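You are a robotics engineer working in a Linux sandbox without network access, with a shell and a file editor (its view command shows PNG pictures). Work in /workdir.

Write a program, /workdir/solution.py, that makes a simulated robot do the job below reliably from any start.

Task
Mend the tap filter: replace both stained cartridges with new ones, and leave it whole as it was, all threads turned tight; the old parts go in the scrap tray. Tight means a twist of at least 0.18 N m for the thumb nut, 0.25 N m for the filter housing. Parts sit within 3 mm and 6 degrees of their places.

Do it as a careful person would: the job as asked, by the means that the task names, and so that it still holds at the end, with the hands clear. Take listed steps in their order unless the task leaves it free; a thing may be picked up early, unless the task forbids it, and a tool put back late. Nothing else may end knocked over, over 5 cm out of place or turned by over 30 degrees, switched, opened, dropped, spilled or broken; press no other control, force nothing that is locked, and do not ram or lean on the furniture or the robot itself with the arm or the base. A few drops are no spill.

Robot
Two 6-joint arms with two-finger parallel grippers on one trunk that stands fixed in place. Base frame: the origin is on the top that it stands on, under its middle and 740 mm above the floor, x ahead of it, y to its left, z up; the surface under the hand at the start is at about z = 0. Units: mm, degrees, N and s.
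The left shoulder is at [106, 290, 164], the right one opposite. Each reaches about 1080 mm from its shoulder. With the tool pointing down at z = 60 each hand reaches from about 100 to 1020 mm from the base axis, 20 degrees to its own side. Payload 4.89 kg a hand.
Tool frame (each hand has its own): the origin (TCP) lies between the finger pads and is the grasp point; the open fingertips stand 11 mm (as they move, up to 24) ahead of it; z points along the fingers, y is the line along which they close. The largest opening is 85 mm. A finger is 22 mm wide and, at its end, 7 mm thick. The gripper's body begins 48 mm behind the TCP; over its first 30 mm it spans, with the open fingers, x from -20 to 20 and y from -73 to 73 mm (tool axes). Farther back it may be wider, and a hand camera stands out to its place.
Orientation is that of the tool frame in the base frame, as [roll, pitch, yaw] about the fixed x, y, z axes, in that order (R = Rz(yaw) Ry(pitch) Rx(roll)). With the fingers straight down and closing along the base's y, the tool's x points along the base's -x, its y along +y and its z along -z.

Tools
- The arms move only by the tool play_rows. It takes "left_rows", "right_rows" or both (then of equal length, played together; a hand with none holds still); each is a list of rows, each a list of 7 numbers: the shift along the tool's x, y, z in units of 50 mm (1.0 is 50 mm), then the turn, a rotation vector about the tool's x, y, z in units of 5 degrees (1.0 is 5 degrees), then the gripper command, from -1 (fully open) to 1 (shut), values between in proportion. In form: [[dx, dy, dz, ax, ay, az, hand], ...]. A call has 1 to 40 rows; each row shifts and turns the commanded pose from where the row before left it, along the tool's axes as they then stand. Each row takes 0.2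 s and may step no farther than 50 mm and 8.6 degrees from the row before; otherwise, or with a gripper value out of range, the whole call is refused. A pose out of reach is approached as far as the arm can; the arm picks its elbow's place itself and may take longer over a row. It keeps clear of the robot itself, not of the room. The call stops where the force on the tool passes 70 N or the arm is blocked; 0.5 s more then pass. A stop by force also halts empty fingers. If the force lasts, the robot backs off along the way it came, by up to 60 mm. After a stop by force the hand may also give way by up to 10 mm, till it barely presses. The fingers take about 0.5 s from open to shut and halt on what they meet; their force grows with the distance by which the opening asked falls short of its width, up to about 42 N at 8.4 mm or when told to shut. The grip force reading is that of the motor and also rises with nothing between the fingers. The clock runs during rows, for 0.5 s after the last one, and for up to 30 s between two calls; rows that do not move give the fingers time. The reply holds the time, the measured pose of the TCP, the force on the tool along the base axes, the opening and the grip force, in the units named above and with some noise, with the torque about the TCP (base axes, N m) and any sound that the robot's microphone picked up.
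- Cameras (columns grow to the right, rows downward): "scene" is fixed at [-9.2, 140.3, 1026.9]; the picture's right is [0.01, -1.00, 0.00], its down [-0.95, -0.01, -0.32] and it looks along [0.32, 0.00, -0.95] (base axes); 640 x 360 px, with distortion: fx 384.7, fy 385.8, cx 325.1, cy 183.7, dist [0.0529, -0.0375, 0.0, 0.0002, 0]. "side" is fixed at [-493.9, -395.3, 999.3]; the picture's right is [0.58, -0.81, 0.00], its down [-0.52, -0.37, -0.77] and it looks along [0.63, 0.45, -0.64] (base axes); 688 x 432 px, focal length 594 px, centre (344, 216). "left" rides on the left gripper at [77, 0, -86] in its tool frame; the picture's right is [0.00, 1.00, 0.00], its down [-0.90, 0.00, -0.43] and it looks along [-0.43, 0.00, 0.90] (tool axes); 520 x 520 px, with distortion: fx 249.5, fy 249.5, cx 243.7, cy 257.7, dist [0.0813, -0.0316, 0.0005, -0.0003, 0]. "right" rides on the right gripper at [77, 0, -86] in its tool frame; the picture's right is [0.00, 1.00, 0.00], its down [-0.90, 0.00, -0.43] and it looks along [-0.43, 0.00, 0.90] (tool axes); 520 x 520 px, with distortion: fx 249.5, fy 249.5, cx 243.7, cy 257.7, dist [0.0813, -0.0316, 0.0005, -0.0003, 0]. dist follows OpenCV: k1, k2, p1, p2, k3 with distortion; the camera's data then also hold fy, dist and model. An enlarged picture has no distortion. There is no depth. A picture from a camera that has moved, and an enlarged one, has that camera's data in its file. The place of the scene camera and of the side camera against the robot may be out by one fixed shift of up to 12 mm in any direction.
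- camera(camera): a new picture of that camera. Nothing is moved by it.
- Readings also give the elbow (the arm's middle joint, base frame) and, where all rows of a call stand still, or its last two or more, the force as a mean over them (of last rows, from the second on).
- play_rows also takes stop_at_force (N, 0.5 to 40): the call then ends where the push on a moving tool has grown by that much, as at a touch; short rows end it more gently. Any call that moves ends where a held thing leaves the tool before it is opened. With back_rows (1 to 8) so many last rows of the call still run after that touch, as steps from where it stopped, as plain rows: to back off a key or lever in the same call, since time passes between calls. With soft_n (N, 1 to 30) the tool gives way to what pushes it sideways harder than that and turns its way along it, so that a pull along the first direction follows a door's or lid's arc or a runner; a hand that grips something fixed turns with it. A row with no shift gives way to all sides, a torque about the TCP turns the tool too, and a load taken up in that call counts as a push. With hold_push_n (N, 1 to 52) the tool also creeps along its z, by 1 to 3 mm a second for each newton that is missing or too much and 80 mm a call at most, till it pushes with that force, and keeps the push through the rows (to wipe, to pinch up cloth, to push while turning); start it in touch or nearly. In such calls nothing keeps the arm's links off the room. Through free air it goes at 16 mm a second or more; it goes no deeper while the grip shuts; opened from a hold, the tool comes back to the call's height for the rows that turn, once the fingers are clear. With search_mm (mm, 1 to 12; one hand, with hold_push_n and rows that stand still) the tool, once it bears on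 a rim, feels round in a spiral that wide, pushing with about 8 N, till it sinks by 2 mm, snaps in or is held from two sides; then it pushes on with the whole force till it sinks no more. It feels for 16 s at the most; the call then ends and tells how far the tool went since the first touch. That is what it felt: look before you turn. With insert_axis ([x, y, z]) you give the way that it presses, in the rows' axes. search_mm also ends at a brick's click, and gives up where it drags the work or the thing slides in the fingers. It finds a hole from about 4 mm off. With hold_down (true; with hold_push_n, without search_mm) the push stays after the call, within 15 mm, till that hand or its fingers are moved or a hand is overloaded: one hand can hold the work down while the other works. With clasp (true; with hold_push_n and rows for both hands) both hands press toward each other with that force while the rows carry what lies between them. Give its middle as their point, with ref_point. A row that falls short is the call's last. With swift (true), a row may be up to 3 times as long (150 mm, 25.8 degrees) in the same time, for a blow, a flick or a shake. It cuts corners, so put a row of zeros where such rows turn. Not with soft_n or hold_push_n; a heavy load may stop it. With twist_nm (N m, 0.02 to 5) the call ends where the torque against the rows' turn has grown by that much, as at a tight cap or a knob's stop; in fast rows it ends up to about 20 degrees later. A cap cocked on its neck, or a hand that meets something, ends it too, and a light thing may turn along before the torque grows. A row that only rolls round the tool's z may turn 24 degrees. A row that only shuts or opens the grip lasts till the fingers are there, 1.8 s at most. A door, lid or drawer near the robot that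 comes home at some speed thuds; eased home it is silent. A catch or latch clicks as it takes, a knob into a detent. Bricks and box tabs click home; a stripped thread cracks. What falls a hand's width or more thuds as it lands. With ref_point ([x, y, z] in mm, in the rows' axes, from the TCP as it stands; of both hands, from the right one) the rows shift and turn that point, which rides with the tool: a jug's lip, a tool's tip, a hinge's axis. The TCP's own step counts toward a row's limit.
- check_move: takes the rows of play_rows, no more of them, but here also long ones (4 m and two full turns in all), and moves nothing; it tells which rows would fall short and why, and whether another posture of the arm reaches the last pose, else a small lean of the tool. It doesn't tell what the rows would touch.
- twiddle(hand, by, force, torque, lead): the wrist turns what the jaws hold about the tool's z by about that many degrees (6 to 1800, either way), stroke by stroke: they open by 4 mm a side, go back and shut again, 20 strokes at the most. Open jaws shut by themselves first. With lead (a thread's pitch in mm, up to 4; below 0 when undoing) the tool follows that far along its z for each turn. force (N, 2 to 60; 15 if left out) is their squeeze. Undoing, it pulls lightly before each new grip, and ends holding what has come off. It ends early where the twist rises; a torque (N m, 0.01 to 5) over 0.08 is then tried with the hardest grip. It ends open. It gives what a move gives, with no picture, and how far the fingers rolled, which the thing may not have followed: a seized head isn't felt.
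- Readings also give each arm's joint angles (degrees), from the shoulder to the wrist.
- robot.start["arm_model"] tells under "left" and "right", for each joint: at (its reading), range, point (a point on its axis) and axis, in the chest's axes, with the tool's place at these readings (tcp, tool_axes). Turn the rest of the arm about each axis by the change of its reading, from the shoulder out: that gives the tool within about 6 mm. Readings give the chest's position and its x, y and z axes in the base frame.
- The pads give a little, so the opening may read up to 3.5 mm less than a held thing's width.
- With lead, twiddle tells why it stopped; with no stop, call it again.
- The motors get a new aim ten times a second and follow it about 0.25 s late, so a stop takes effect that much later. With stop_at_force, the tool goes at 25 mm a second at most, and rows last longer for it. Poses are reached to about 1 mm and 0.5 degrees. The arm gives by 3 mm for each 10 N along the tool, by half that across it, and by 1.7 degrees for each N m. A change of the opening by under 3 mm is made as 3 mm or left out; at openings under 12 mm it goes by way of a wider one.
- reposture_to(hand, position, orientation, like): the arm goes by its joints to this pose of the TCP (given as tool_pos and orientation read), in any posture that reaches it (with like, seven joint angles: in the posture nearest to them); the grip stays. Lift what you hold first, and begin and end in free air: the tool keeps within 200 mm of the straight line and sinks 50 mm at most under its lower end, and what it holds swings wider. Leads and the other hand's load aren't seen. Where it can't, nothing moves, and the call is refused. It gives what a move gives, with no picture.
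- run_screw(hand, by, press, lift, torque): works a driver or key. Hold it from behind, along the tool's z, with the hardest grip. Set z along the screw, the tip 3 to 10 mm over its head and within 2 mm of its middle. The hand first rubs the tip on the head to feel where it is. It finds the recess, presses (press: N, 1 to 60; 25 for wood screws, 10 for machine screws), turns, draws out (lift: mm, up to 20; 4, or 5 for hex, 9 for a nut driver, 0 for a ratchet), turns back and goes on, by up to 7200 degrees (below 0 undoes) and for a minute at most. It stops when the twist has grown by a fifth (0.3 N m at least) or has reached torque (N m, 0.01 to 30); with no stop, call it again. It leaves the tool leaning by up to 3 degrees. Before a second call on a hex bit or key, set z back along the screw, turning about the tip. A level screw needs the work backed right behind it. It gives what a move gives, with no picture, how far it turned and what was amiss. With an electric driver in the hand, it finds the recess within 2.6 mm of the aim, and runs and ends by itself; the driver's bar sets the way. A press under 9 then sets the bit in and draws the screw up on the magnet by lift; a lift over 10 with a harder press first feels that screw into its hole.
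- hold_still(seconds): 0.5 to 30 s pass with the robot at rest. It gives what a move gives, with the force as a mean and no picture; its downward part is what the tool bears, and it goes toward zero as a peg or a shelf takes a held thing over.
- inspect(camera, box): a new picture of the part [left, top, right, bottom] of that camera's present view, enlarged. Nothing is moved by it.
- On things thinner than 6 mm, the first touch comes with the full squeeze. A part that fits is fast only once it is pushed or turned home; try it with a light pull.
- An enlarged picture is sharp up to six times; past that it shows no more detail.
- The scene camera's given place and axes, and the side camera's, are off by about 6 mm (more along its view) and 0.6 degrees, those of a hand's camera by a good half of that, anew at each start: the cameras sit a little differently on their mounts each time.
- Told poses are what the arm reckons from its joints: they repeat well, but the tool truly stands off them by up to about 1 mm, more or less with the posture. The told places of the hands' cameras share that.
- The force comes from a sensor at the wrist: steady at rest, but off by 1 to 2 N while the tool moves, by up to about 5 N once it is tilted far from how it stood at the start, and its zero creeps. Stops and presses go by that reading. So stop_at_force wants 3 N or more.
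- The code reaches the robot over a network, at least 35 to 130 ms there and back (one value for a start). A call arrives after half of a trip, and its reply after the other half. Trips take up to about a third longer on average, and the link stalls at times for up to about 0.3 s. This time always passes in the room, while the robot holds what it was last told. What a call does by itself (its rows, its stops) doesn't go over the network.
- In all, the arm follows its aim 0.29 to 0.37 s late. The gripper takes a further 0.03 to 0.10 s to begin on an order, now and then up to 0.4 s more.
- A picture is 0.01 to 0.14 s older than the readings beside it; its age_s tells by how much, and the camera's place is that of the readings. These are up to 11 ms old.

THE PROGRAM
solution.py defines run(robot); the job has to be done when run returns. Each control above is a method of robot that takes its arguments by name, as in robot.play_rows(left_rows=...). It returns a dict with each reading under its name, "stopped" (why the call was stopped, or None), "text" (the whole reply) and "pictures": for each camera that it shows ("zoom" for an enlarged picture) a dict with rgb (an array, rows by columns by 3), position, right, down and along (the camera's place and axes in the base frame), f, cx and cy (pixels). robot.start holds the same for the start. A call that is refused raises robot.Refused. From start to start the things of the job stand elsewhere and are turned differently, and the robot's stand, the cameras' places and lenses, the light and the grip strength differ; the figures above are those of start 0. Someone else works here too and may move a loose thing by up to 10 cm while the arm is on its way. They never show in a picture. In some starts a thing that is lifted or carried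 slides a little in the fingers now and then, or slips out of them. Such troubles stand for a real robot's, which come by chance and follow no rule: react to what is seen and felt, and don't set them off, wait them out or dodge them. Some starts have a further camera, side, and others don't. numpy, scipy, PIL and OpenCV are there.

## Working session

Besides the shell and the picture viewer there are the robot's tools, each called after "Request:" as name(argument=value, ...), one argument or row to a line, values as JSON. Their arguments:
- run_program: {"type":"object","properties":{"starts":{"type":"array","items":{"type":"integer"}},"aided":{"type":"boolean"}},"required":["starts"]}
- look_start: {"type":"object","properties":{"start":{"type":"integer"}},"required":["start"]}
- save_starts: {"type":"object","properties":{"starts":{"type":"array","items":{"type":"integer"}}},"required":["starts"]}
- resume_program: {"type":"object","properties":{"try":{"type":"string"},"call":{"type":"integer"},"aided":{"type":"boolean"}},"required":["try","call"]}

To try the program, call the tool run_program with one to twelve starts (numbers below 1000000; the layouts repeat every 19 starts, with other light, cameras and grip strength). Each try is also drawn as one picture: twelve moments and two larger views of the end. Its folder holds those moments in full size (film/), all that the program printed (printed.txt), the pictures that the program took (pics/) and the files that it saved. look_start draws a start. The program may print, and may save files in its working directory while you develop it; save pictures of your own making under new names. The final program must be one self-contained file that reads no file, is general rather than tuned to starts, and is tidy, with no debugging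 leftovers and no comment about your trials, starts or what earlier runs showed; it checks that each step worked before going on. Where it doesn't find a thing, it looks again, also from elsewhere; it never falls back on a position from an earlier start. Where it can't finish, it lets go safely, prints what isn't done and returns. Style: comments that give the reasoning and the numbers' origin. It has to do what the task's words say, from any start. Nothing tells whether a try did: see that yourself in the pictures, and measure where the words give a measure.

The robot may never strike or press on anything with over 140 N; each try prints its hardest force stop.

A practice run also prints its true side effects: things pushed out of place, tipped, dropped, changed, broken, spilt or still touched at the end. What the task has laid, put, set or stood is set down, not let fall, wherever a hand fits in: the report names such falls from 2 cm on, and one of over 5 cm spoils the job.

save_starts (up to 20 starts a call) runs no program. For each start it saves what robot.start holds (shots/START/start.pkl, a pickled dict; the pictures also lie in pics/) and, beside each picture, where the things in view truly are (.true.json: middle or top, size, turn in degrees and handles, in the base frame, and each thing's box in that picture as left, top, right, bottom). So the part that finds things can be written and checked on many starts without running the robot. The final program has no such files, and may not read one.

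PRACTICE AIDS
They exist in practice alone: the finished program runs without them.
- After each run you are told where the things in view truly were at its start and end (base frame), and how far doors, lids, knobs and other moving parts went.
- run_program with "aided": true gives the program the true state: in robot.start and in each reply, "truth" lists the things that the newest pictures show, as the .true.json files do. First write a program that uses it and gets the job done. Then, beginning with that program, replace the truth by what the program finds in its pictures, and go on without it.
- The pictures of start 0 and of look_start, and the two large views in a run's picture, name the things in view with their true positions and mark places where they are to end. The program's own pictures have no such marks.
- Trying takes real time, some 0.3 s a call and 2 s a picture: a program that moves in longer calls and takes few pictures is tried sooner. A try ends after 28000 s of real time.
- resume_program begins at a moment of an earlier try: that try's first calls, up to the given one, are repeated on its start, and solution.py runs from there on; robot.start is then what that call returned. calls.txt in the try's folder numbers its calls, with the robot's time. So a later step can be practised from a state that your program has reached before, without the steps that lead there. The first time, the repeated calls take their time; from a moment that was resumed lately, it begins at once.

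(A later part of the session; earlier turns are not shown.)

View /workdir/dev/shift031.png

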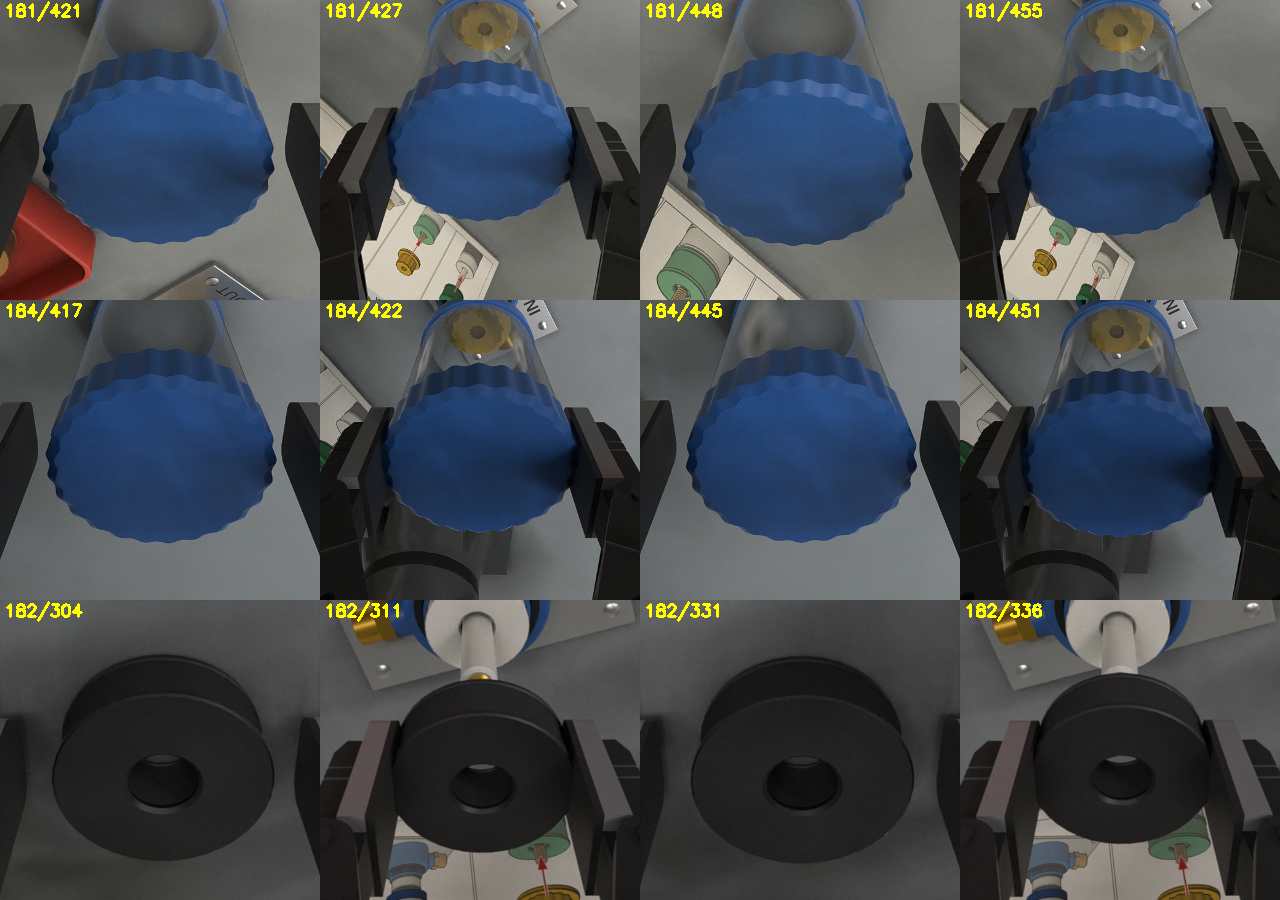

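Request:
run_program(
  starts=[187,188,189,190,191,192,193,194,195,196,197,198],
)

```text
start 187: the program ran to its end; ended at 743 s after 407 calls; force stops 0; side effects: none; picture: runs/032_start187/film.png
truly, at the start (base frame, mm): sediment cartridge middle [291.0, 32.0, 6.0], turned -84.0 degrees; carbon cartridge middle [212.0, 96.0, 73.0], turned -103.0 degrees; sediment cartridge middle [81.0, -40.0, 6.0], turned -21.0 degrees; resin cartridge middle [212.0, 96.0, 107.0], turned -103.0 degrees; filter housing middle [212.0, 96.0, 90.0], turned -103.0 degrees; stained cartridge middle [212.0, 96.0, 56.0], turned -103.0 degrees; stained cartridge middle [212.0, 96.0, 90.0], turned -103.0 degrees; scrap top [230.0, -95.0, 2.0], turned -94.0 degrees; leaflet middle [461.0, -69.0, 130.0], turned -98.0 degrees
truly, at the end (base frame, mm): bowl seal middle [212.0, 96.0, 36.0], turned -103.0 degrees; sediment cartridge middle [212.0, 96.0, 90.0], turned -84.0 degrees; carbon cartridge middle [213.0, 96.0, 73.0], turned -124.0 degrees; sediment cartridge middle [213.0, 96.0, 56.0], turned -21.0 degrees; resin cartridge middle [212.0, 95.0, 107.0], turned -104.0 degrees; filter housing middle [212.0, 96.0, 90.0], turned -2.0 degrees; stained cartridge middle [234.0, -67.0, 10.0], turned -113.0 degrees; stained cartridge middle [226.0, -123.0, 10.0], turned 176.0 degrees; scrap top [231.0, -95.0, 2.0], turned -94.0 degrees; leaflet middle [461.0, -69.0, 130.0], turned -98.0 degrees
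The nut is tightened to 0.3 N m.
The housing is tightened to 0.4 N m.
The filter is mended, and the old cartridges lie in the tray.

start 188: the program ran to its end; ended at 781 s after 417 calls; force stops 0; side effects: none; picture: runs/032_start188/film.png
truly, at the start (base frame, mm): bowl seal middle [277.0, 170.0, 35.0], turned -77.0 degrees; sediment cartridge middle [198.0, 19.0, 5.0], turned 20.0 degrees; carbon cartridge middle [277.0, 170.0, 72.0], turned -77.0 degrees; sediment cartridge middle [64.0, -123.0, 5.0], turned -59.0 degrees; resin cartridge middle [277.0, 170.0, 106.0], turned -77.0 degrees; filter housing middle [277.0, 170.0, 89.0], turned -77.0 degrees; stained cartridge middle [277.0, 170.0, 55.0], turned -77.0 degrees; stained cartridge middle [277.0, 170.0, 89.0], turned -77.0 degrees; scrap top [305.0, -122.0, 1.0], turned -67.0 degrees; leaflet middle [579.0, 101.0, 130.0], turned -87.0 degrees
truly, at the end (base frame, mm): bowl seal middle [277.0, 170.0, 35.0], turned -77.0 degrees; sediment cartridge middle [276.0, 171.0, 89.0], turned 20.0 degrees; carbon cartridge middle [276.0, 171.0, 72.0], turned -78.0 degrees; sediment cartridge middle [277.0, 171.0, 55.0], turned -60.0 degrees; resin cartridge middle [276.0, 171.0, 106.0], turned -77.0 degrees; filter housing middle [277.0, 170.0, 89.0], turned 89.0 degrees; stained cartridge middle [295.0, -96.0, 9.0], turned -57.0 degrees; stained cartridge middle [314.0, -147.0, 9.0], turned -97.0 degrees; scrap top [305.0, -122.0, 1.0], turned -67.0 degrees; leaflet middle [579.0, 101.0, 130.0], turned -87.0 degrees; scrap tray middle [305.0, -122.0, 11.0], turned -67.0 degrees
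The nut is tightened to 0.3 N m.
The housing is tightened to 0.4 N m.
The filter is mended, and the old cartridges lie in the tray.

start 189: the program ran to its end; ended at 764 s after 418 calls; force stops 0; side effects: none; picture: runs/032_start189/film.png
truly, at the start (base frame, mm): bowl seal middle [259.0, 99.0, 36.0], turned -102.0 degrees; sediment cartridge middle [98.0, -39.0, 6.0], turned 87.0 degrees; carbon cartridge middle [259.0, 99.0, 73.0], turned -102.0 degrees; sediment cartridge middle [102.0, -169.0, 6.0], turned 19.0 degrees; resin cartridge middle [259.0, 99.0, 107.0], turned -102.0 degrees; filter housing middle [259.0, 99.0, 90.0], turned -102.0 degrees; stained cartridge middle [259.0, 99.0, 56.0], turned -102.0 degrees; stained cartridge middle [259.0, 99.0, 90.0], turned -102.0 degrees; scrap top [304.0, -118.0, 2.0], turned -109.0 degrees; leaflet middle [609.0, 113.0, 130.0], turned -115.0 degrees; scrap tray middle [304.0, -118.0, 12.0], turned -109.0 degrees
truly, at the end (base frame, mm): bowl seal middle [259.0, 99.0, 36.0], turned -102.0 degrees; sediment cartridge middle [259.0, 99.0, 90.0], turned 87.0 degrees; carbon cartridge middle [259.0, 99.0, 73.0], turned -101.0 degrees; sediment cartridge middle [259.0, 100.0, 56.0], turned 20.0 degrees; resin cartridge middle [258.0, 99.0, 107.0], turned -101.0 degrees; filter housing middle [259.0, 99.0, 90.0], turned 39.0 degrees; stained cartridge middle [314.0, -90.0, 10.0], turned -132.0 degrees; stained cartridge middle [291.0, -145.0, 10.0], turned 168.0 degrees; scrap top [304.0, -118.0, 2.0], turned -109.0 degrees; leaflet middle [609.0, 113.0, 130.0], turned -115.0 degrees; scrap tray middle [304.0, -118.0, 12.0], turned -109.0 degrees
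The nut is tightened to 0.3 N m.
The housing is tightened to 0.4 N m.
The filter is mended, and the old cartridges lie in the tray.

start 190: the program ran to its end; ended at 808 s after 559 calls; force stops 0; side effects: none; picture: runs/032_start190/film.png
truly, at the start (base frame, mm): bowl seal middle [219.0, 102.0, 36.0], turned -94.0 degrees; sediment cartridge middle [113.0, 87.0, 6.0], turned 104.0 degrees; carbon cartridge middle [219.0, 102.0, 73.0], turned -94.0 degrees; sediment cartridge middle [135.0, -195.0, 6.0], turned 90.0 degrees; resin cartridge middle [219.0, 102.0, 107.0], turned -94.0 degrees; filter housing middle [219.0, 102.0, 90.0], turned -94.0 degrees; stained cartridge middle [219.0, 102.0, 56.0], turned -94.0 degrees; stained cartridge middle [219.0, 102.0, 90.0], turned -94.0 degrees; scrap top [314.0, -93.0, 2.0], turned 61.0 degrees; leaflet middle [567.0, 207.0, 131.0], turned -100.0 degrees; scrap tray middle [314.0, -93.0, 12.0], turned 61.0 degrees
truly, at the end (base frame, mm): bowl seal middle [219.0, 102.0, 36.0], turned -94.0 degrees; sediment cartridge middle [219.0, 102.0, 56.0], turned 132.0 degrees; carbon cartridge middle [218.0, 102.0, 73.0], turned -95.0 degrees; sediment cartridge middle [219.0, 103.0, 90.0], turned 99.0 degrees; resin cartridge middle [218.0, 103.0, 107.0], turned -94.0 degrees; filter housing middle [219.0, 102.0, 90.0], turned 50.0 degrees; stained cartridge middle [330.0, -71.0, 10.0], turned -125.0 degrees; stained cartridge middle [296.0, -117.0, 10.0], turned 156.0 degrees; scrap top [314.0, -93.0, 2.0], turned 61.0 degrees; scrap tray middle [314.0, -93.0, 12.0], turned 61.0 degrees
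Trouble with the nut: stopped in row 10 (right hand): the held thing left the tool; the commanded pose is now the measured one
The nut is tightened to 0.3 N m.
The housing is tightened to 0.4 N m.
The filter is mended, and the old cartridges lie in the tray.

start 191: the program ran to its end; ended at 730 s after 408 calls; force stops 0; side effects: none; picture: runs/032_start191/film.png
truly, at the start (base frame, mm): bowl seal middle [314.0, 100.0, 35.0], turned -98.0 degrees; sediment cartridge middle [111.0, -89.0, 5.0], turned 46.0 degrees; carbon cartridge middle [314.0, 100.0, 72.0], turned -98.0 degrees; sediment cartridge middle [219.0, 170.0, 5.0], turned 42.0 degrees; resin cartridge middle [314.0, 100.0, 106.0], turned -98.0 degrees; thumb nut middle [314.0, 100.0, 122.0], turned -98.0 degrees; filter housing middle [314.0, 100.0, 89.0], turned -98.0 degrees; stained cartridge middle [314.0, 100.0, 55.0], turned -98.0 degrees; stained cartridge middle [314.0, 100.0, 89.0], turned -98.0 degrees; scrap top [292.0, -127.0, 1.0], turned -95.0 degrees; leaflet middle [594.0, -5.0, 129.0], turned -108.0 degrees
truly, at the end (base frame, mm): bowl seal middle [314.0, 100.0, 35.0], turned -98.0 degrees; sediment cartridge middle [314.0, 101.0, 55.0], turned 47.0 degrees; carbon cartridge middle [313.0, 100.0, 72.0], turned -79.0 degrees; sediment cartridge middle [313.0, 101.0, 89.0], turned 42.0 degrees; resin cartridge middle [313.0, 101.0, 106.0], turned -99.0 degrees; thumb nut middle [314.0, 100.0, 122.0], turned 64.0 degrees; filter housing middle [314.0, 100.0, 89.0], turned 32.0 degrees; stained cartridge middle [297.0, -99.0, 9.0], turned -148.0 degrees; stained cartridge middle [289.0, -155.0, 9.0], turned -169.0 degrees; scrap top [292.0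, -127.0, 1.0], turned -95.0 degrees; leaflet middle [594.0, -5.0, 129.0], turned -108.0 degrees
The nut is tightened to 0.3 N m.
The housing is tightened to 0.4 N m.
The filter is mended, and the old cartridges lie in the tray.

start 192: the program ran to its end; ended at 807 s after 428 calls; force stops 0; side effects: none; picture: runs/032_start192/film.png
truly, at the start (base frame, mm): bowl seal middle [226.0, 141.0, 29.0], turned -78.0 degrees; sediment cartridge middle [134.0, 105.0, 0.0], turned -165.0 degrees; carbon cartridge middle [226.0, 141.0, 67.0], turned -78.0 degrees; sediment cartridge middle [180.0, -20.0, 0.0], turned 147.0 degrees; resin cartridge middle [226.0, 141.0, 101.0], turned -78.0 degrees; thumb nut middle [226.0, 141.0, 117.0], turned -78.0 degrees; filter housing middle [226.0, 141.0, 83.0], turned -78.0 degrees; stained cartridge middle [226.0, 141.0, 50.0], turned -78.0 degrees; stained cartridge middle [226.0, 141.0, 84.0], turned -78.0 degrees; scrap top [326.0, -154.0, -5.0], turned -88.0 degrees; leaflet middle [545.0, 83.0, 124.0], turned -83.0 degrees; scrap tray middle [326.0, -154.0, 5.0], turned -88.0 degrees
truly, at the end (base frame, mm): bowl seal middle [226.0, 141.0, 29.0], turned -78.0 degrees; sediment cartridge middle [226.0, 141.0, 84.0], turned -163.0 degrees; carbon cartridge middle [225.0, 141.0, 67.0], turned -78.0 degrees; sediment cartridge middle [226.0, 141.0, 50.0], turned -173.0 degrees; resin cartridge middle [226.0, 141.0, 101.0], turned -78.0 degrees; thumb nut middle [226.0, 141.0, 117.0], turned 140.0 degrees; filter housing middle [226.0, 141.0, 83.0], turned 96.0 degrees; stained cartridge middle [326.0, -125.0, 4.0], turned -118.0 degrees; stained cartridge middle [323.0, -182.0, 4.0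], turned -159.0 degrees; scrap top [326.0, -154.0, -5.0], turned -88.0 degrees; leaflet middle [545.0, 83.0, 124.0], turned -83.0 degrees; scrap tray middle [326.0, -154.0, 5.0], turned -88.0 degrees
Trouble with the resin cartridge: it is not where it was last seen
The nut is tightened to 0.3 N m.
The housing is tightened to 0.4 N m.
The filter is mended, and the old cartridges lie in the tray.

start 193: the program ran to its end; ended at 745 s after 420 calls; force stops 0; side effects: none; picture: runs/032_start193/film.png
truly, at the start (base frame, mm): bowl seal middle [286.0, 161.0, 34.0], turned -120.0 degrees; sediment cartridge middle [127.0, 184.0, 4.0], turned 169.0 degrees; carbon cartridge middle [286.0, 161.0, 71.0], turned -120.0 degrees; sediment cartridge middle [150.0, 43.0, 4.0], turned 91.0 degrees; resin cartridge middle [286.0, 161.0, 105.0], turned -120.0 degrees; thumb nut middle [286.0, 161.0, 121.0], turned -120.0 degrees; filter housing middle [286.0, 161.0, 88.0], turned -120.0 degrees; stained cartridge middle [286.0, 161.0, 54.0], turned -120.0 degrees; stained cartridge middle [286.0, 161.0, 88.0], turned -120.0 degrees; scrap top [233.0, -140.0, 0.0], turned 2.0 degrees; leaflet middle [527.0, 144.0, 128.0], turned -136.0 degrees
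truly, at the end (base frame, mm): bowl seal middle [286.0, 161.0, 34.0], turned -120.0 degrees; sediment cartridge middle [286.0, 161.0, 88.0], turned 169.0 degrees; carbon cartridge middle [286.0, 161.0, 71.0], turned -99.0 degrees; sediment cartridge middle [286.0, 162.0, 54.0], turned 61.0 degrees; resin cartridge middle [287.0, 161.0, 105.0], turned -120.0 degrees; thumb nut middle [286.0, 161.0, 121.0], turned -26.0 degrees; filter housing middle [286.0, 161.0, 88.0], turned 61.0 degrees; stained cartridge middle [263.0, -139.0, 8.0], turned -130.0 degrees; stained cartridge middle [203.0, -140.0, 8.0], turned -130.0 degrees; scrap top [233.0, -140.0, 0.0], turned 2.0 degrees; leaflet middle [527.0, 144.0, 128.0], turned -136.0 degrees
Trouble with the new cartridge: it is not where it was last seen
The nut is tightened to 0.3 N m.
The housing is tightened to 0.4 N m.
The filter is mended, and the old cartridges lie in the tray.

start 194: the program ran to its end; ended at 986 s after 606 calls; force stops 0; side effects: none; picture: runs/032_start194/film.png
truly, at the start (base frame, mm): bowl seal middle [284.0, 240.0, 36.0], turned -82.0 degrees; sediment cartridge middle [165.0, 186.0, 7.0], turned 118.0 degrees; carbon cartridge middle [284.0, 240.0, 74.0], turned -82.0 degrees; sediment cartridge middle [284.0, 113.0, 7.0], turned -119.0 degrees; resin cartridge middle [284.0, 240.0, 108.0], turned -82.0 degrees; filter housing middle [284.0, 240.0, 90.0], turned -82.0 degrees; stained cartridge middle [284.0, 240.0, 57.0], turned -82.0 degrees; stained cartridge middle [284.0, 240.0, 91.0], turned -82.0 degrees; scrap top [177.0, -51.0, 2.0], turned -142.0 degrees; leaflet middle [505.0, 363.0, 131.0], turned -91.0 degrees
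truly, at the end (base frame, mm): bowl seal middle [284.0, 240.0, 36.0], turned -82.0 degrees; sediment cartridge middle [283.0, 241.0, 91.0], turned 119.0 degrees; carbon cartridge middle [284.0, 241.0, 74.0], turned -82.0 degrees; sediment cartridge middle [283.0, 240.0, 57.0], turned -119.0 degrees; resin cartridge middle [284.0, 241.0, 108.0], turned -112.0 degrees; filter housing middle [284.0, 240.0, 90.0], turned 15.0 degrees; stained cartridge middle [201.0, -32.0, 11.0], turned -53.0 degrees; stained cartridge middle [150.0, -66.0, 11.0], turned -82.0 degrees; scrap top [177.0, -51.0, 2.0], turned -142.0 degrees
The nut is tightened to 0.3 N m.
Trouble with the housing: stopped in row 14 (right hand): the held thing left the tool; the commanded pose is now the measured one
The housing is tightened to 0.4 N m.
The filter is mended, and the old cartridges lie in the tray.

start 195: the program ran to its end; ended at 790 s after 426 calls; force stops 0; side effects: none; picture: runs/032_start195/film.png
truly, at the start (base frame, mm): bowl seal middle [274.0, 110.0, 37.0], turned -101.0 degrees; sediment cartridge middle [117.0, 17.0, 7.0], turned -140.0 degrees; carbon cartridge middle [274.0, 110.0, 74.0], turned -101.0 degrees; sediment cartridge middle [148.0, 115.0, 7.0], turned -77.0 degrees; resin cartridge middle [274.0, 110.0, 108.0], turned -101.0 degrees; filter housing middle [274.0, 110.0, 91.0], turned -101.0 degrees; stained cartridge middle [274.0, 110.0, 57.0], turned -101.0 degrees; stained cartridge middle [274.0, 110.0, 91.0], turned -101.0 degrees; scrap top [207.0, -137.0, 3.0], turned -91.0 degrees; leaflet middle [530.0, -52.0, 131.0], turned -89.0 degrees
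truly, at the end (base frame, mm): bowl seal middle [274.0, 110.0, 37.0], turned -101.0 degrees; sediment cartridge middle [274.0, 110.0, 57.0], turned -139.0 degrees; carbon cartridge middle [275.0, 110.0, 74.0], turned -102.0 degrees; sediment cartridge middle [274.0, 111.0, 91.0], turned -76.0 degrees; resin cartridge middle [274.0, 110.0, 108.0], turned -112.0 degrees; filter housing middle [274.0, 110.0, 91.0], turned 67.0 degrees; stained cartridge middle [209.0, -109.0, 11.0], turned -122.0 degrees; stained cartridge middle [204.0, -164.0, 11.0], turned 178.0 degrees; scrap top [207.0, -136.0, 3.0], turned -91.0 degrees; leaflet middle [530.0, -52.0, 131.0], turned -89.0 degrees
The nut is tightened to 0.3 N m.
The housing is tightened to 0.4 N m.
The filter is mended, and the old cartridges lie in the tray.

start 196: the program ran to its end; ended at 719 s after 413 calls; force stops 0; side effects: none; picture: runs/032_start196/film.png
truly, at the start (base frame, mm): bowl seal middle [271.0, 163.0, 29.0], turned -105.0 degrees; sediment cartridge middle [188.0, -5.0, -1.0], turned -115.0 degrees; carbon cartridge middle [271.0, 163.0, 66.0], turned -105.0 degrees; sediment cartridge middle [418.0, 116.0, -1.0], turned 73.0 degrees; resin cartridge middle [271.0, 163.0, 100.0], turned -105.0 degrees; filter housing middle [271.0, 163.0, 83.0], turned -105.0 degrees; stained cartridge middle [271.0, 163.0, 49.0], turned -105.0 degrees; stained cartridge middle [271.0, 163.0, 83.0], turned -105.0 degrees; scrap top [137.0, -157.0, -5.0], turned 106.0 degrees; leaflet middle [586.0, 105.0, 123.0], turned -99.0 degrees
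truly, at the end (base frame, mm): bowl seal middle [271.0, 163.0, 29.0], turned -104.0 degrees; sediment cartridge middle [271.0, 164.0, 49.0], turned -85.0 degrees; carbon cartridge middle [272.0, 163.0, 66.0], turned -105.0 degrees; sediment cartridge middle [271.0, 163.0, 83.0], turned 73.0 degrees; resin cartridge middle [272.0, 162.0, 100.0], turned -104.0 degrees; filter housing middle [271.0, 163.0, 83.0], turned 55.0 degrees; stained cartridge middle [146.0, -185.0, 3.0], turned -135.0 degrees; stained cartridge middle [123.0, -110.0, 3.0], turned 156.0 degrees; scrap top [137.0, -157.0, -5.0], turned 106.0 degrees; leaflet middle [586.0, 105.0, 123.0], turned -99.0 degrees
The nut is tightened to 0.3 N m.
The housing is tightened to 0.4 N m.
The filter is mended, and the old cartridges lie in the tray.

start 197: the program ran to its end; ended at 750 s after 428 calls; force stops 0; side effects: none; picture: runs/032_start197/film.png
truly, at the start (base frame, mm): bowl seal middle [321.0, 85.0, 36.0], turned -99.0 degrees; sediment cartridge middle [91.0, 59.0, 6.0], turned 8.0 degrees; carbon cartridge middle [321.0, 85.0, 73.0], turned -99.0 degrees; sediment cartridge middle [212.0, 162.0, 6.0], turned -87.0 degrees; resin cartridge middle [321.0, 85.0, 107.0], turned -99.0 degrees; thumb nut middle [321.0, 85.0, 123.0], turned -99.0 degrees; filter housing middle [321.0, 85.0, 90.0], turned -99.0 degrees; stained cartridge middle [321.0, 85.0, 56.0], turned -99.0 degrees; stained cartridge middle [321.0, 85.0, 90.0], turned -99.0 degrees; scrap top [343.0, -107.0, 2.0], turned -77.0 degrees; leaflet middle [645.0, 116.0, 130.0], turned -115.0 degrees; scrap tray middle [343.0, -107.0, 12.0], turned -77.0 degrees
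truly, at the end (base frame, mm): bowl seal middle [321.0, 85.0, 36.0], turned -99.0 degrees; sediment cartridge middle [321.0, 86.0, 56.0], turned 8.0 degrees; carbon cartridge middle [322.0, 86.0, 73.0], turned -99.0 degrees; sediment cartridge middle [322.0, 86.0, 90.0], turned -89.0 degrees; resin cartridge middle [321.0, 86.0, 107.0], turned -139.0 degrees; thumb nut middle [321.0, 85.0, 123.0], turned 33.0 degrees; filter housing middle [321.0, 85.0, 90.0], turned 79.0 degrees; stained cartridge middle [338.0, -79.0, 10.0], turned -129.0 degrees; stained cartridge middle [349.0, -133.0, 10.0], turned -129.0 degrees; scrap top [343.0, -107.0, 2.0], turned -77.0 degrees; scrap tray middle [343.0, -107.0, 12.0], turned -77.0 degrees; leaflet middle [645.0, 116.0, 130.0], turned -115.0 degrees
The nut is tightened to 0.3 N m.
The housing is tightened to 0.4 N m.
The filter is mended, and the old cartridges lie in the tray.

start 198: the program ran to its end; ended at 753 s after 415 calls; force stops 0; side effects: none; picture: runs/032_start198/film.png
truly, at the start (base frame, mm): bowl seal middle [317.0, 44.0, 37.0], turned -97.0 degrees; sediment cartridge middle [96.0, -82.0, 8.0], turned 88.0 degrees; carbon cartridge middle [317.0, 44.0, 75.0], turned -97.0 degrees; sediment cartridge middle [258.0, -125.0, 8.0], turned 163.0 degrees; resin cartridge middle [317.0, 44.0, 109.0], turned -97.0 degrees; filter housing middle [317.0, 44.0, 91.0], turned -97.0 degrees; stained cartridge middle [317.0, 44.0, 58.0], turned -97.0 degrees; stained cartridge middle [317.0, 44.0, 92.0], turned -97.0 degrees; scrap top [374.0, -234.0, 3.0], turned -123.0 degrees; leaflet middle [640.0, 143.0, 132.0], turned -107.0 degrees; scrap tray middle [374.0, -234.0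, 13.0], turned -123.0 degrees
truly, at the end (base frame, mm): bowl seal middle [317.0, 44.0, 37.0], turned -97.0 degrees; sediment cartridge middle [317.0, 44.0, 58.0], turned 87.0 degrees; carbon cartridge middle [316.0, 44.0, 75.0], turned -97.0 degrees; sediment cartridge middle [317.0, 44.0, 92.0], turned 163.0 degrees; resin cartridge middle [316.0, 44.0, 109.0], turned -103.0 degrees; filter housing middle [317.0, 44.0, 91.0], turned 95.0 degrees; stained cartridge middle [391.0, -210.0, 12.0], turned -130.0 degrees; stained cartridge middle [354.0, -257.0, 12.0], turned 163.0 degrees; scrap top [374.0, -234.0, 3.0], turned -123.0 degrees; leaflet middle [640.0, 143.0, 132.0], turned -107.0 degrees; scrap tray middle [374.0, -234.0, 13.0], turned -123.0 degrees
Trouble with the nut: stopped in row 15 (right hand): the held thing left the tool; the commanded pose is now the measured one
The nut is tightened to 0.3 N m.
The housing is tightened to 0.4 N m.
The filter is mended, and the old cartridges lie in the tray.
```

View /workdir/runs/032_start194/film.png

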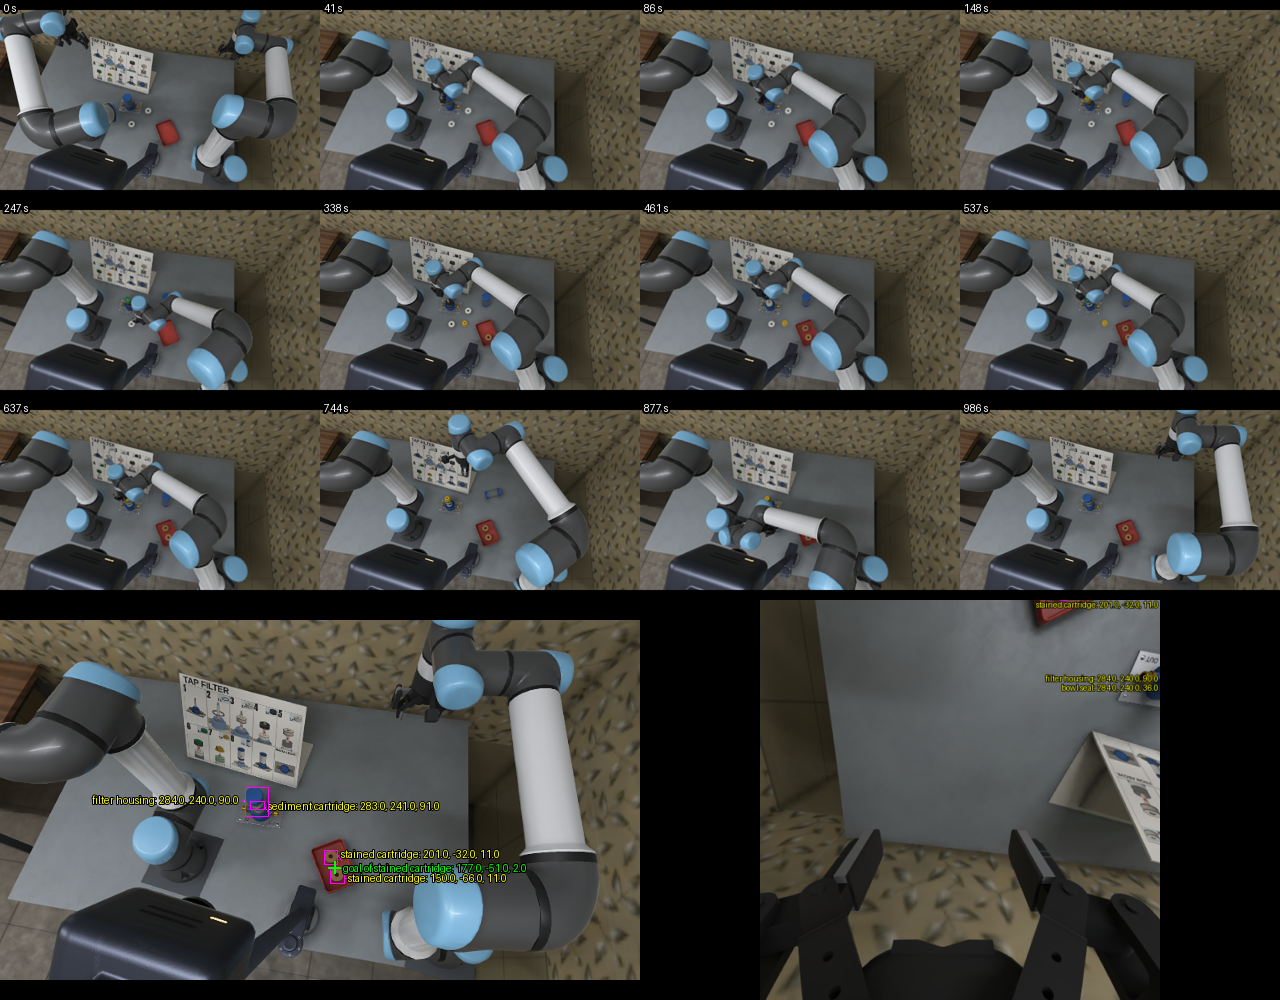

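```bash
cd /workdir && for s in 190 194; do echo == $s; ls runs/032_start$s/pics | grep png | tr '\n' ' '; echo; awk '{print $4}' runs/032_start$s/calls.txt | sort | uniq -c; done; cmp solution.py runs/032_start198/solution.py && cmp solution.py runs/031_start175/solution.py && echo same
```

```text
== 190
000_left.png 000_right.png 000_scene.png 000_side.png 001_scene.png 002_side.png 003_right.png 004_left.png 010_scene.png 011_zoom.png 018_zoom.png 029_right.png 030_zoom.png 033_zoom.png 037_zoom.png 040_zoom.png 045_right.png 046_zoom.png 050_right.png 051_zoom.png 054_right.png 055_zoom.png 056_right.png 058_right.png 059_zoom.png 060_right.png 061_zoom.png 062_scene.png 063_zoom.png 064_scene.png 067_zoom.png 107_zoom.png 108_scene.png 112_zoom.png 166_right.png 167_zoom.png 168_zoom.png 169_scene.png 172_zoom.png 173_zoom.png 174_scene.png 177_zoom.png 189_zoom.png 192_zoom.png 193_zoom.png 194_scene.png 197_zoom.png 206_right.png 212_zoom.png 215_zoom.png 216_zoom.png 217_scene.png 220_zoom.png 234_zoom.png 239_zoom.png 240_zoom.png 241_scene.png 245_zoom.png 255_right.png 260_zoom.png 261_scene.png 267_zoom.png 270_zoom.png 278_zoom.png 290_zoom.png 291_scene.png 295_zoom.png 299_zoom.png 306_zoom.png 317_zoom.png 318_scene.png 386_zoom.png 454_zoom.png 457_zoom.png 465_zoom.png 472_zoom.png 473_scene.png 477_zoom.png 481_zoom.png 487_zoom.png 497_zoom.png 498_scene.png 501_zoom.png 504_zoom.png 509_zoom.png 552_zoom.png 553_scene.png 557_zoom.png 560_zoom.png 567_zoom.png 597_zoom.png 601_scene.png 
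     30 camera
    173 check_move
     58 inspect
    296 play_rows
      2 twiddle
== 194
000_left.png 000_right.png 000_scene.png 000_side.png 001_scene.png 002_side.png 003_right.png 004_left.png 010_scene.png 011_zoom.png 018_zoom.png 031_right.png 032_zoom.png 035_zoom.png 039_zoom.png 042_zoom.png 050_right.png 051_zoom.png 054_right.png 055_zoom.png 059_right.png 060_zoom.png 061_right.png 062_right.png 063_zoom.png 064_right.png 065_zoom.png 066_scene.png 069_zoom.png 113_zoom.png 114_scene.png 118_zoom.png 175_zoom.png 180_zoom.png 181_zoom.png 182_scene.png 185_zoom.png 199_zoom.png 204_zoom.png 205_zoom.png 206_scene.png 210_zoom.png 219_right.png 226_zoom.png 231_zoom.png 232_zoom.png 233_scene.png 236_zoom.png 249_zoom.png 253_zoom.png 254_zoom.png 255_scene.png 259_zoom.png 268_right.png 273_zoom.png 274_scene.png 277_zoom.png 281_zoom.png 287_zoom.png 294_zoom.png 295_scene.png 298_zoom.png 302_zoom.png 310_zoom.png 317_zoom.png 318_scene.png 322_zoom.png 325_zoom.png 332_zoom.png 340_zoom.png 341_scene.png 345_zoom.png 348_zoom.png 354_zoom.png 361_zoom.png 362_scene.png 366_zoom.png 369_zoom.png 376_zoom.png 421_zoom.png 422_scene.png 426_zoom.png 429_zoom.png 437_right.png 438_zoom.png 439_zoom.png 440_zoom.png 441_scene.png 442_zoom.png 443_zoom.png 444_side.png 445_zoom.png 446_zoom.png 449_right.png 450_zoom.png 451_zoom.png 454_right.png 455_zoom.png 458_right.png 459_zoom.png 460_zoom.png 463_right.png 464_zoom.png 465_zoom.png 466_zoom.png 470_right.png 471_zoom.png 472_zoom.png 473_zoom.png 477_right.png 478_zoom.png 479_zoom.png 480_zoom.png 481_scene.png 482_right.png 483_zoom.png 484_zoom.png 485_zoom.png 486_scene.png 487_zoom.png 488_zoom.png 489_side.png 490_zoom.png 491_zoom.png 494_right.png 495_zoom.png 498_right.png 499_zoom.png 502_right.png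 503_zoom.png 504_zoom.png 505_zoom.png 509_right.png 510_zoom.png 511_zoom.png 512_zoom.png 515_right.png 516_zoom.png 517_zoom.png 518_zoom.png 521_right.png 522_zoom.png 523_zoom.png 527_right.png 528_zoom.png 529_zoom.png 533_right.png 534_zoom.png 535_zoom.png 536_zoom.png 539_right.png 540_zoom.png 541_zoom.png 545_right.png 546_zoom.png 547_zoom.png 551_right.png 552_zoom.png 553_zoom.png 554_zoom.png 558_right.png 559_zoom.png 560_zoom.png 564_right.png 565_zoom.png 568_right.png 569_zoom.png 570_zoom.png 573_right.png 574_zoom.png 575_zoom.png 576_zoom.png 581_scene.png 582_zoom.png 583_zoom.png 584_side.png 585_zoom.png 586_right.png 587_zoom.png 588_zoom.png 589_left.png 593_right.png 610_zoom.png 614_zoom.png 618_zoom.png 625_zoom.png 651_zoom.png 654_scene.png 
     60 camera
     70 check_move
    124 inspect
    350 play_rows
      2 twiddle
same
```

```bash
cd /workdir && python - <<'E'
import cv2, numpy as np, glob, os
tiles=[]
for s in range(175,199):
    d=glob.glob(f'runs/03[12]_start{s}')[0]
    calls=[l.split() for l in open(d+'/calls.txt')]
    names=[c[3] for c in calls]
    k=names.index('twiddle')
    n=names[:k].count('inspect')
    zs=sorted(glob.glob(d+'/pics/*_zoom.png'))
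    im=cv2.resize(cv2.imread(zs[n]),(200,200))
    cv2.putText(im,f'{s}',(4,16),0,0.55,(0,255,255),2)
    tiles.append(im)
cv2.imwrite('dev/nuts_final.png',np.vstack([np.hstack(tiles[i:i+6]) for i in range(0,24,6)]))
E
sed -n '285,425p' runs/032_start190/calls.txt | awk '{print $4}' | uniq -c
```

```text
     62 check_move
      2 play_rows
      1 inspect
     65 check_move
      2 play_rows
      1 inspect
      2 play_rows
      1 inspect
      3 play_rows
      1 check_move
      1 play_rows
```

View /workdir/dev/nuts_final.png

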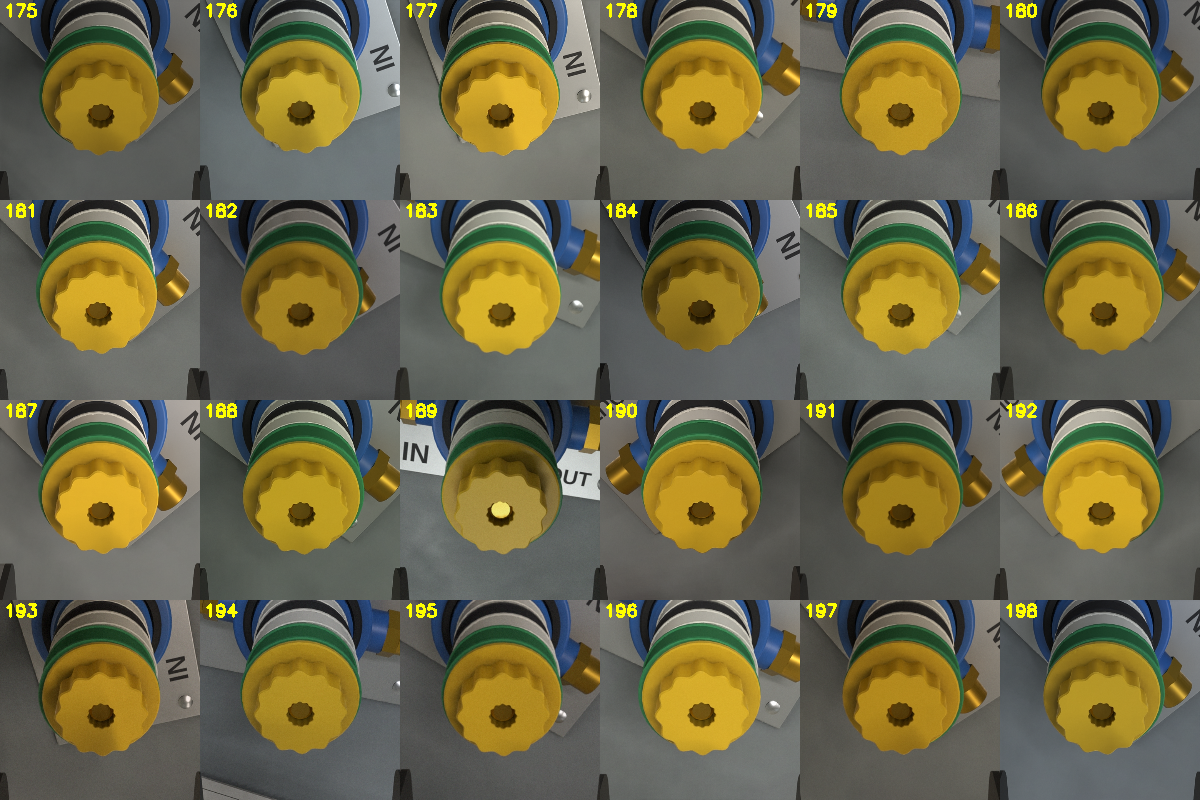

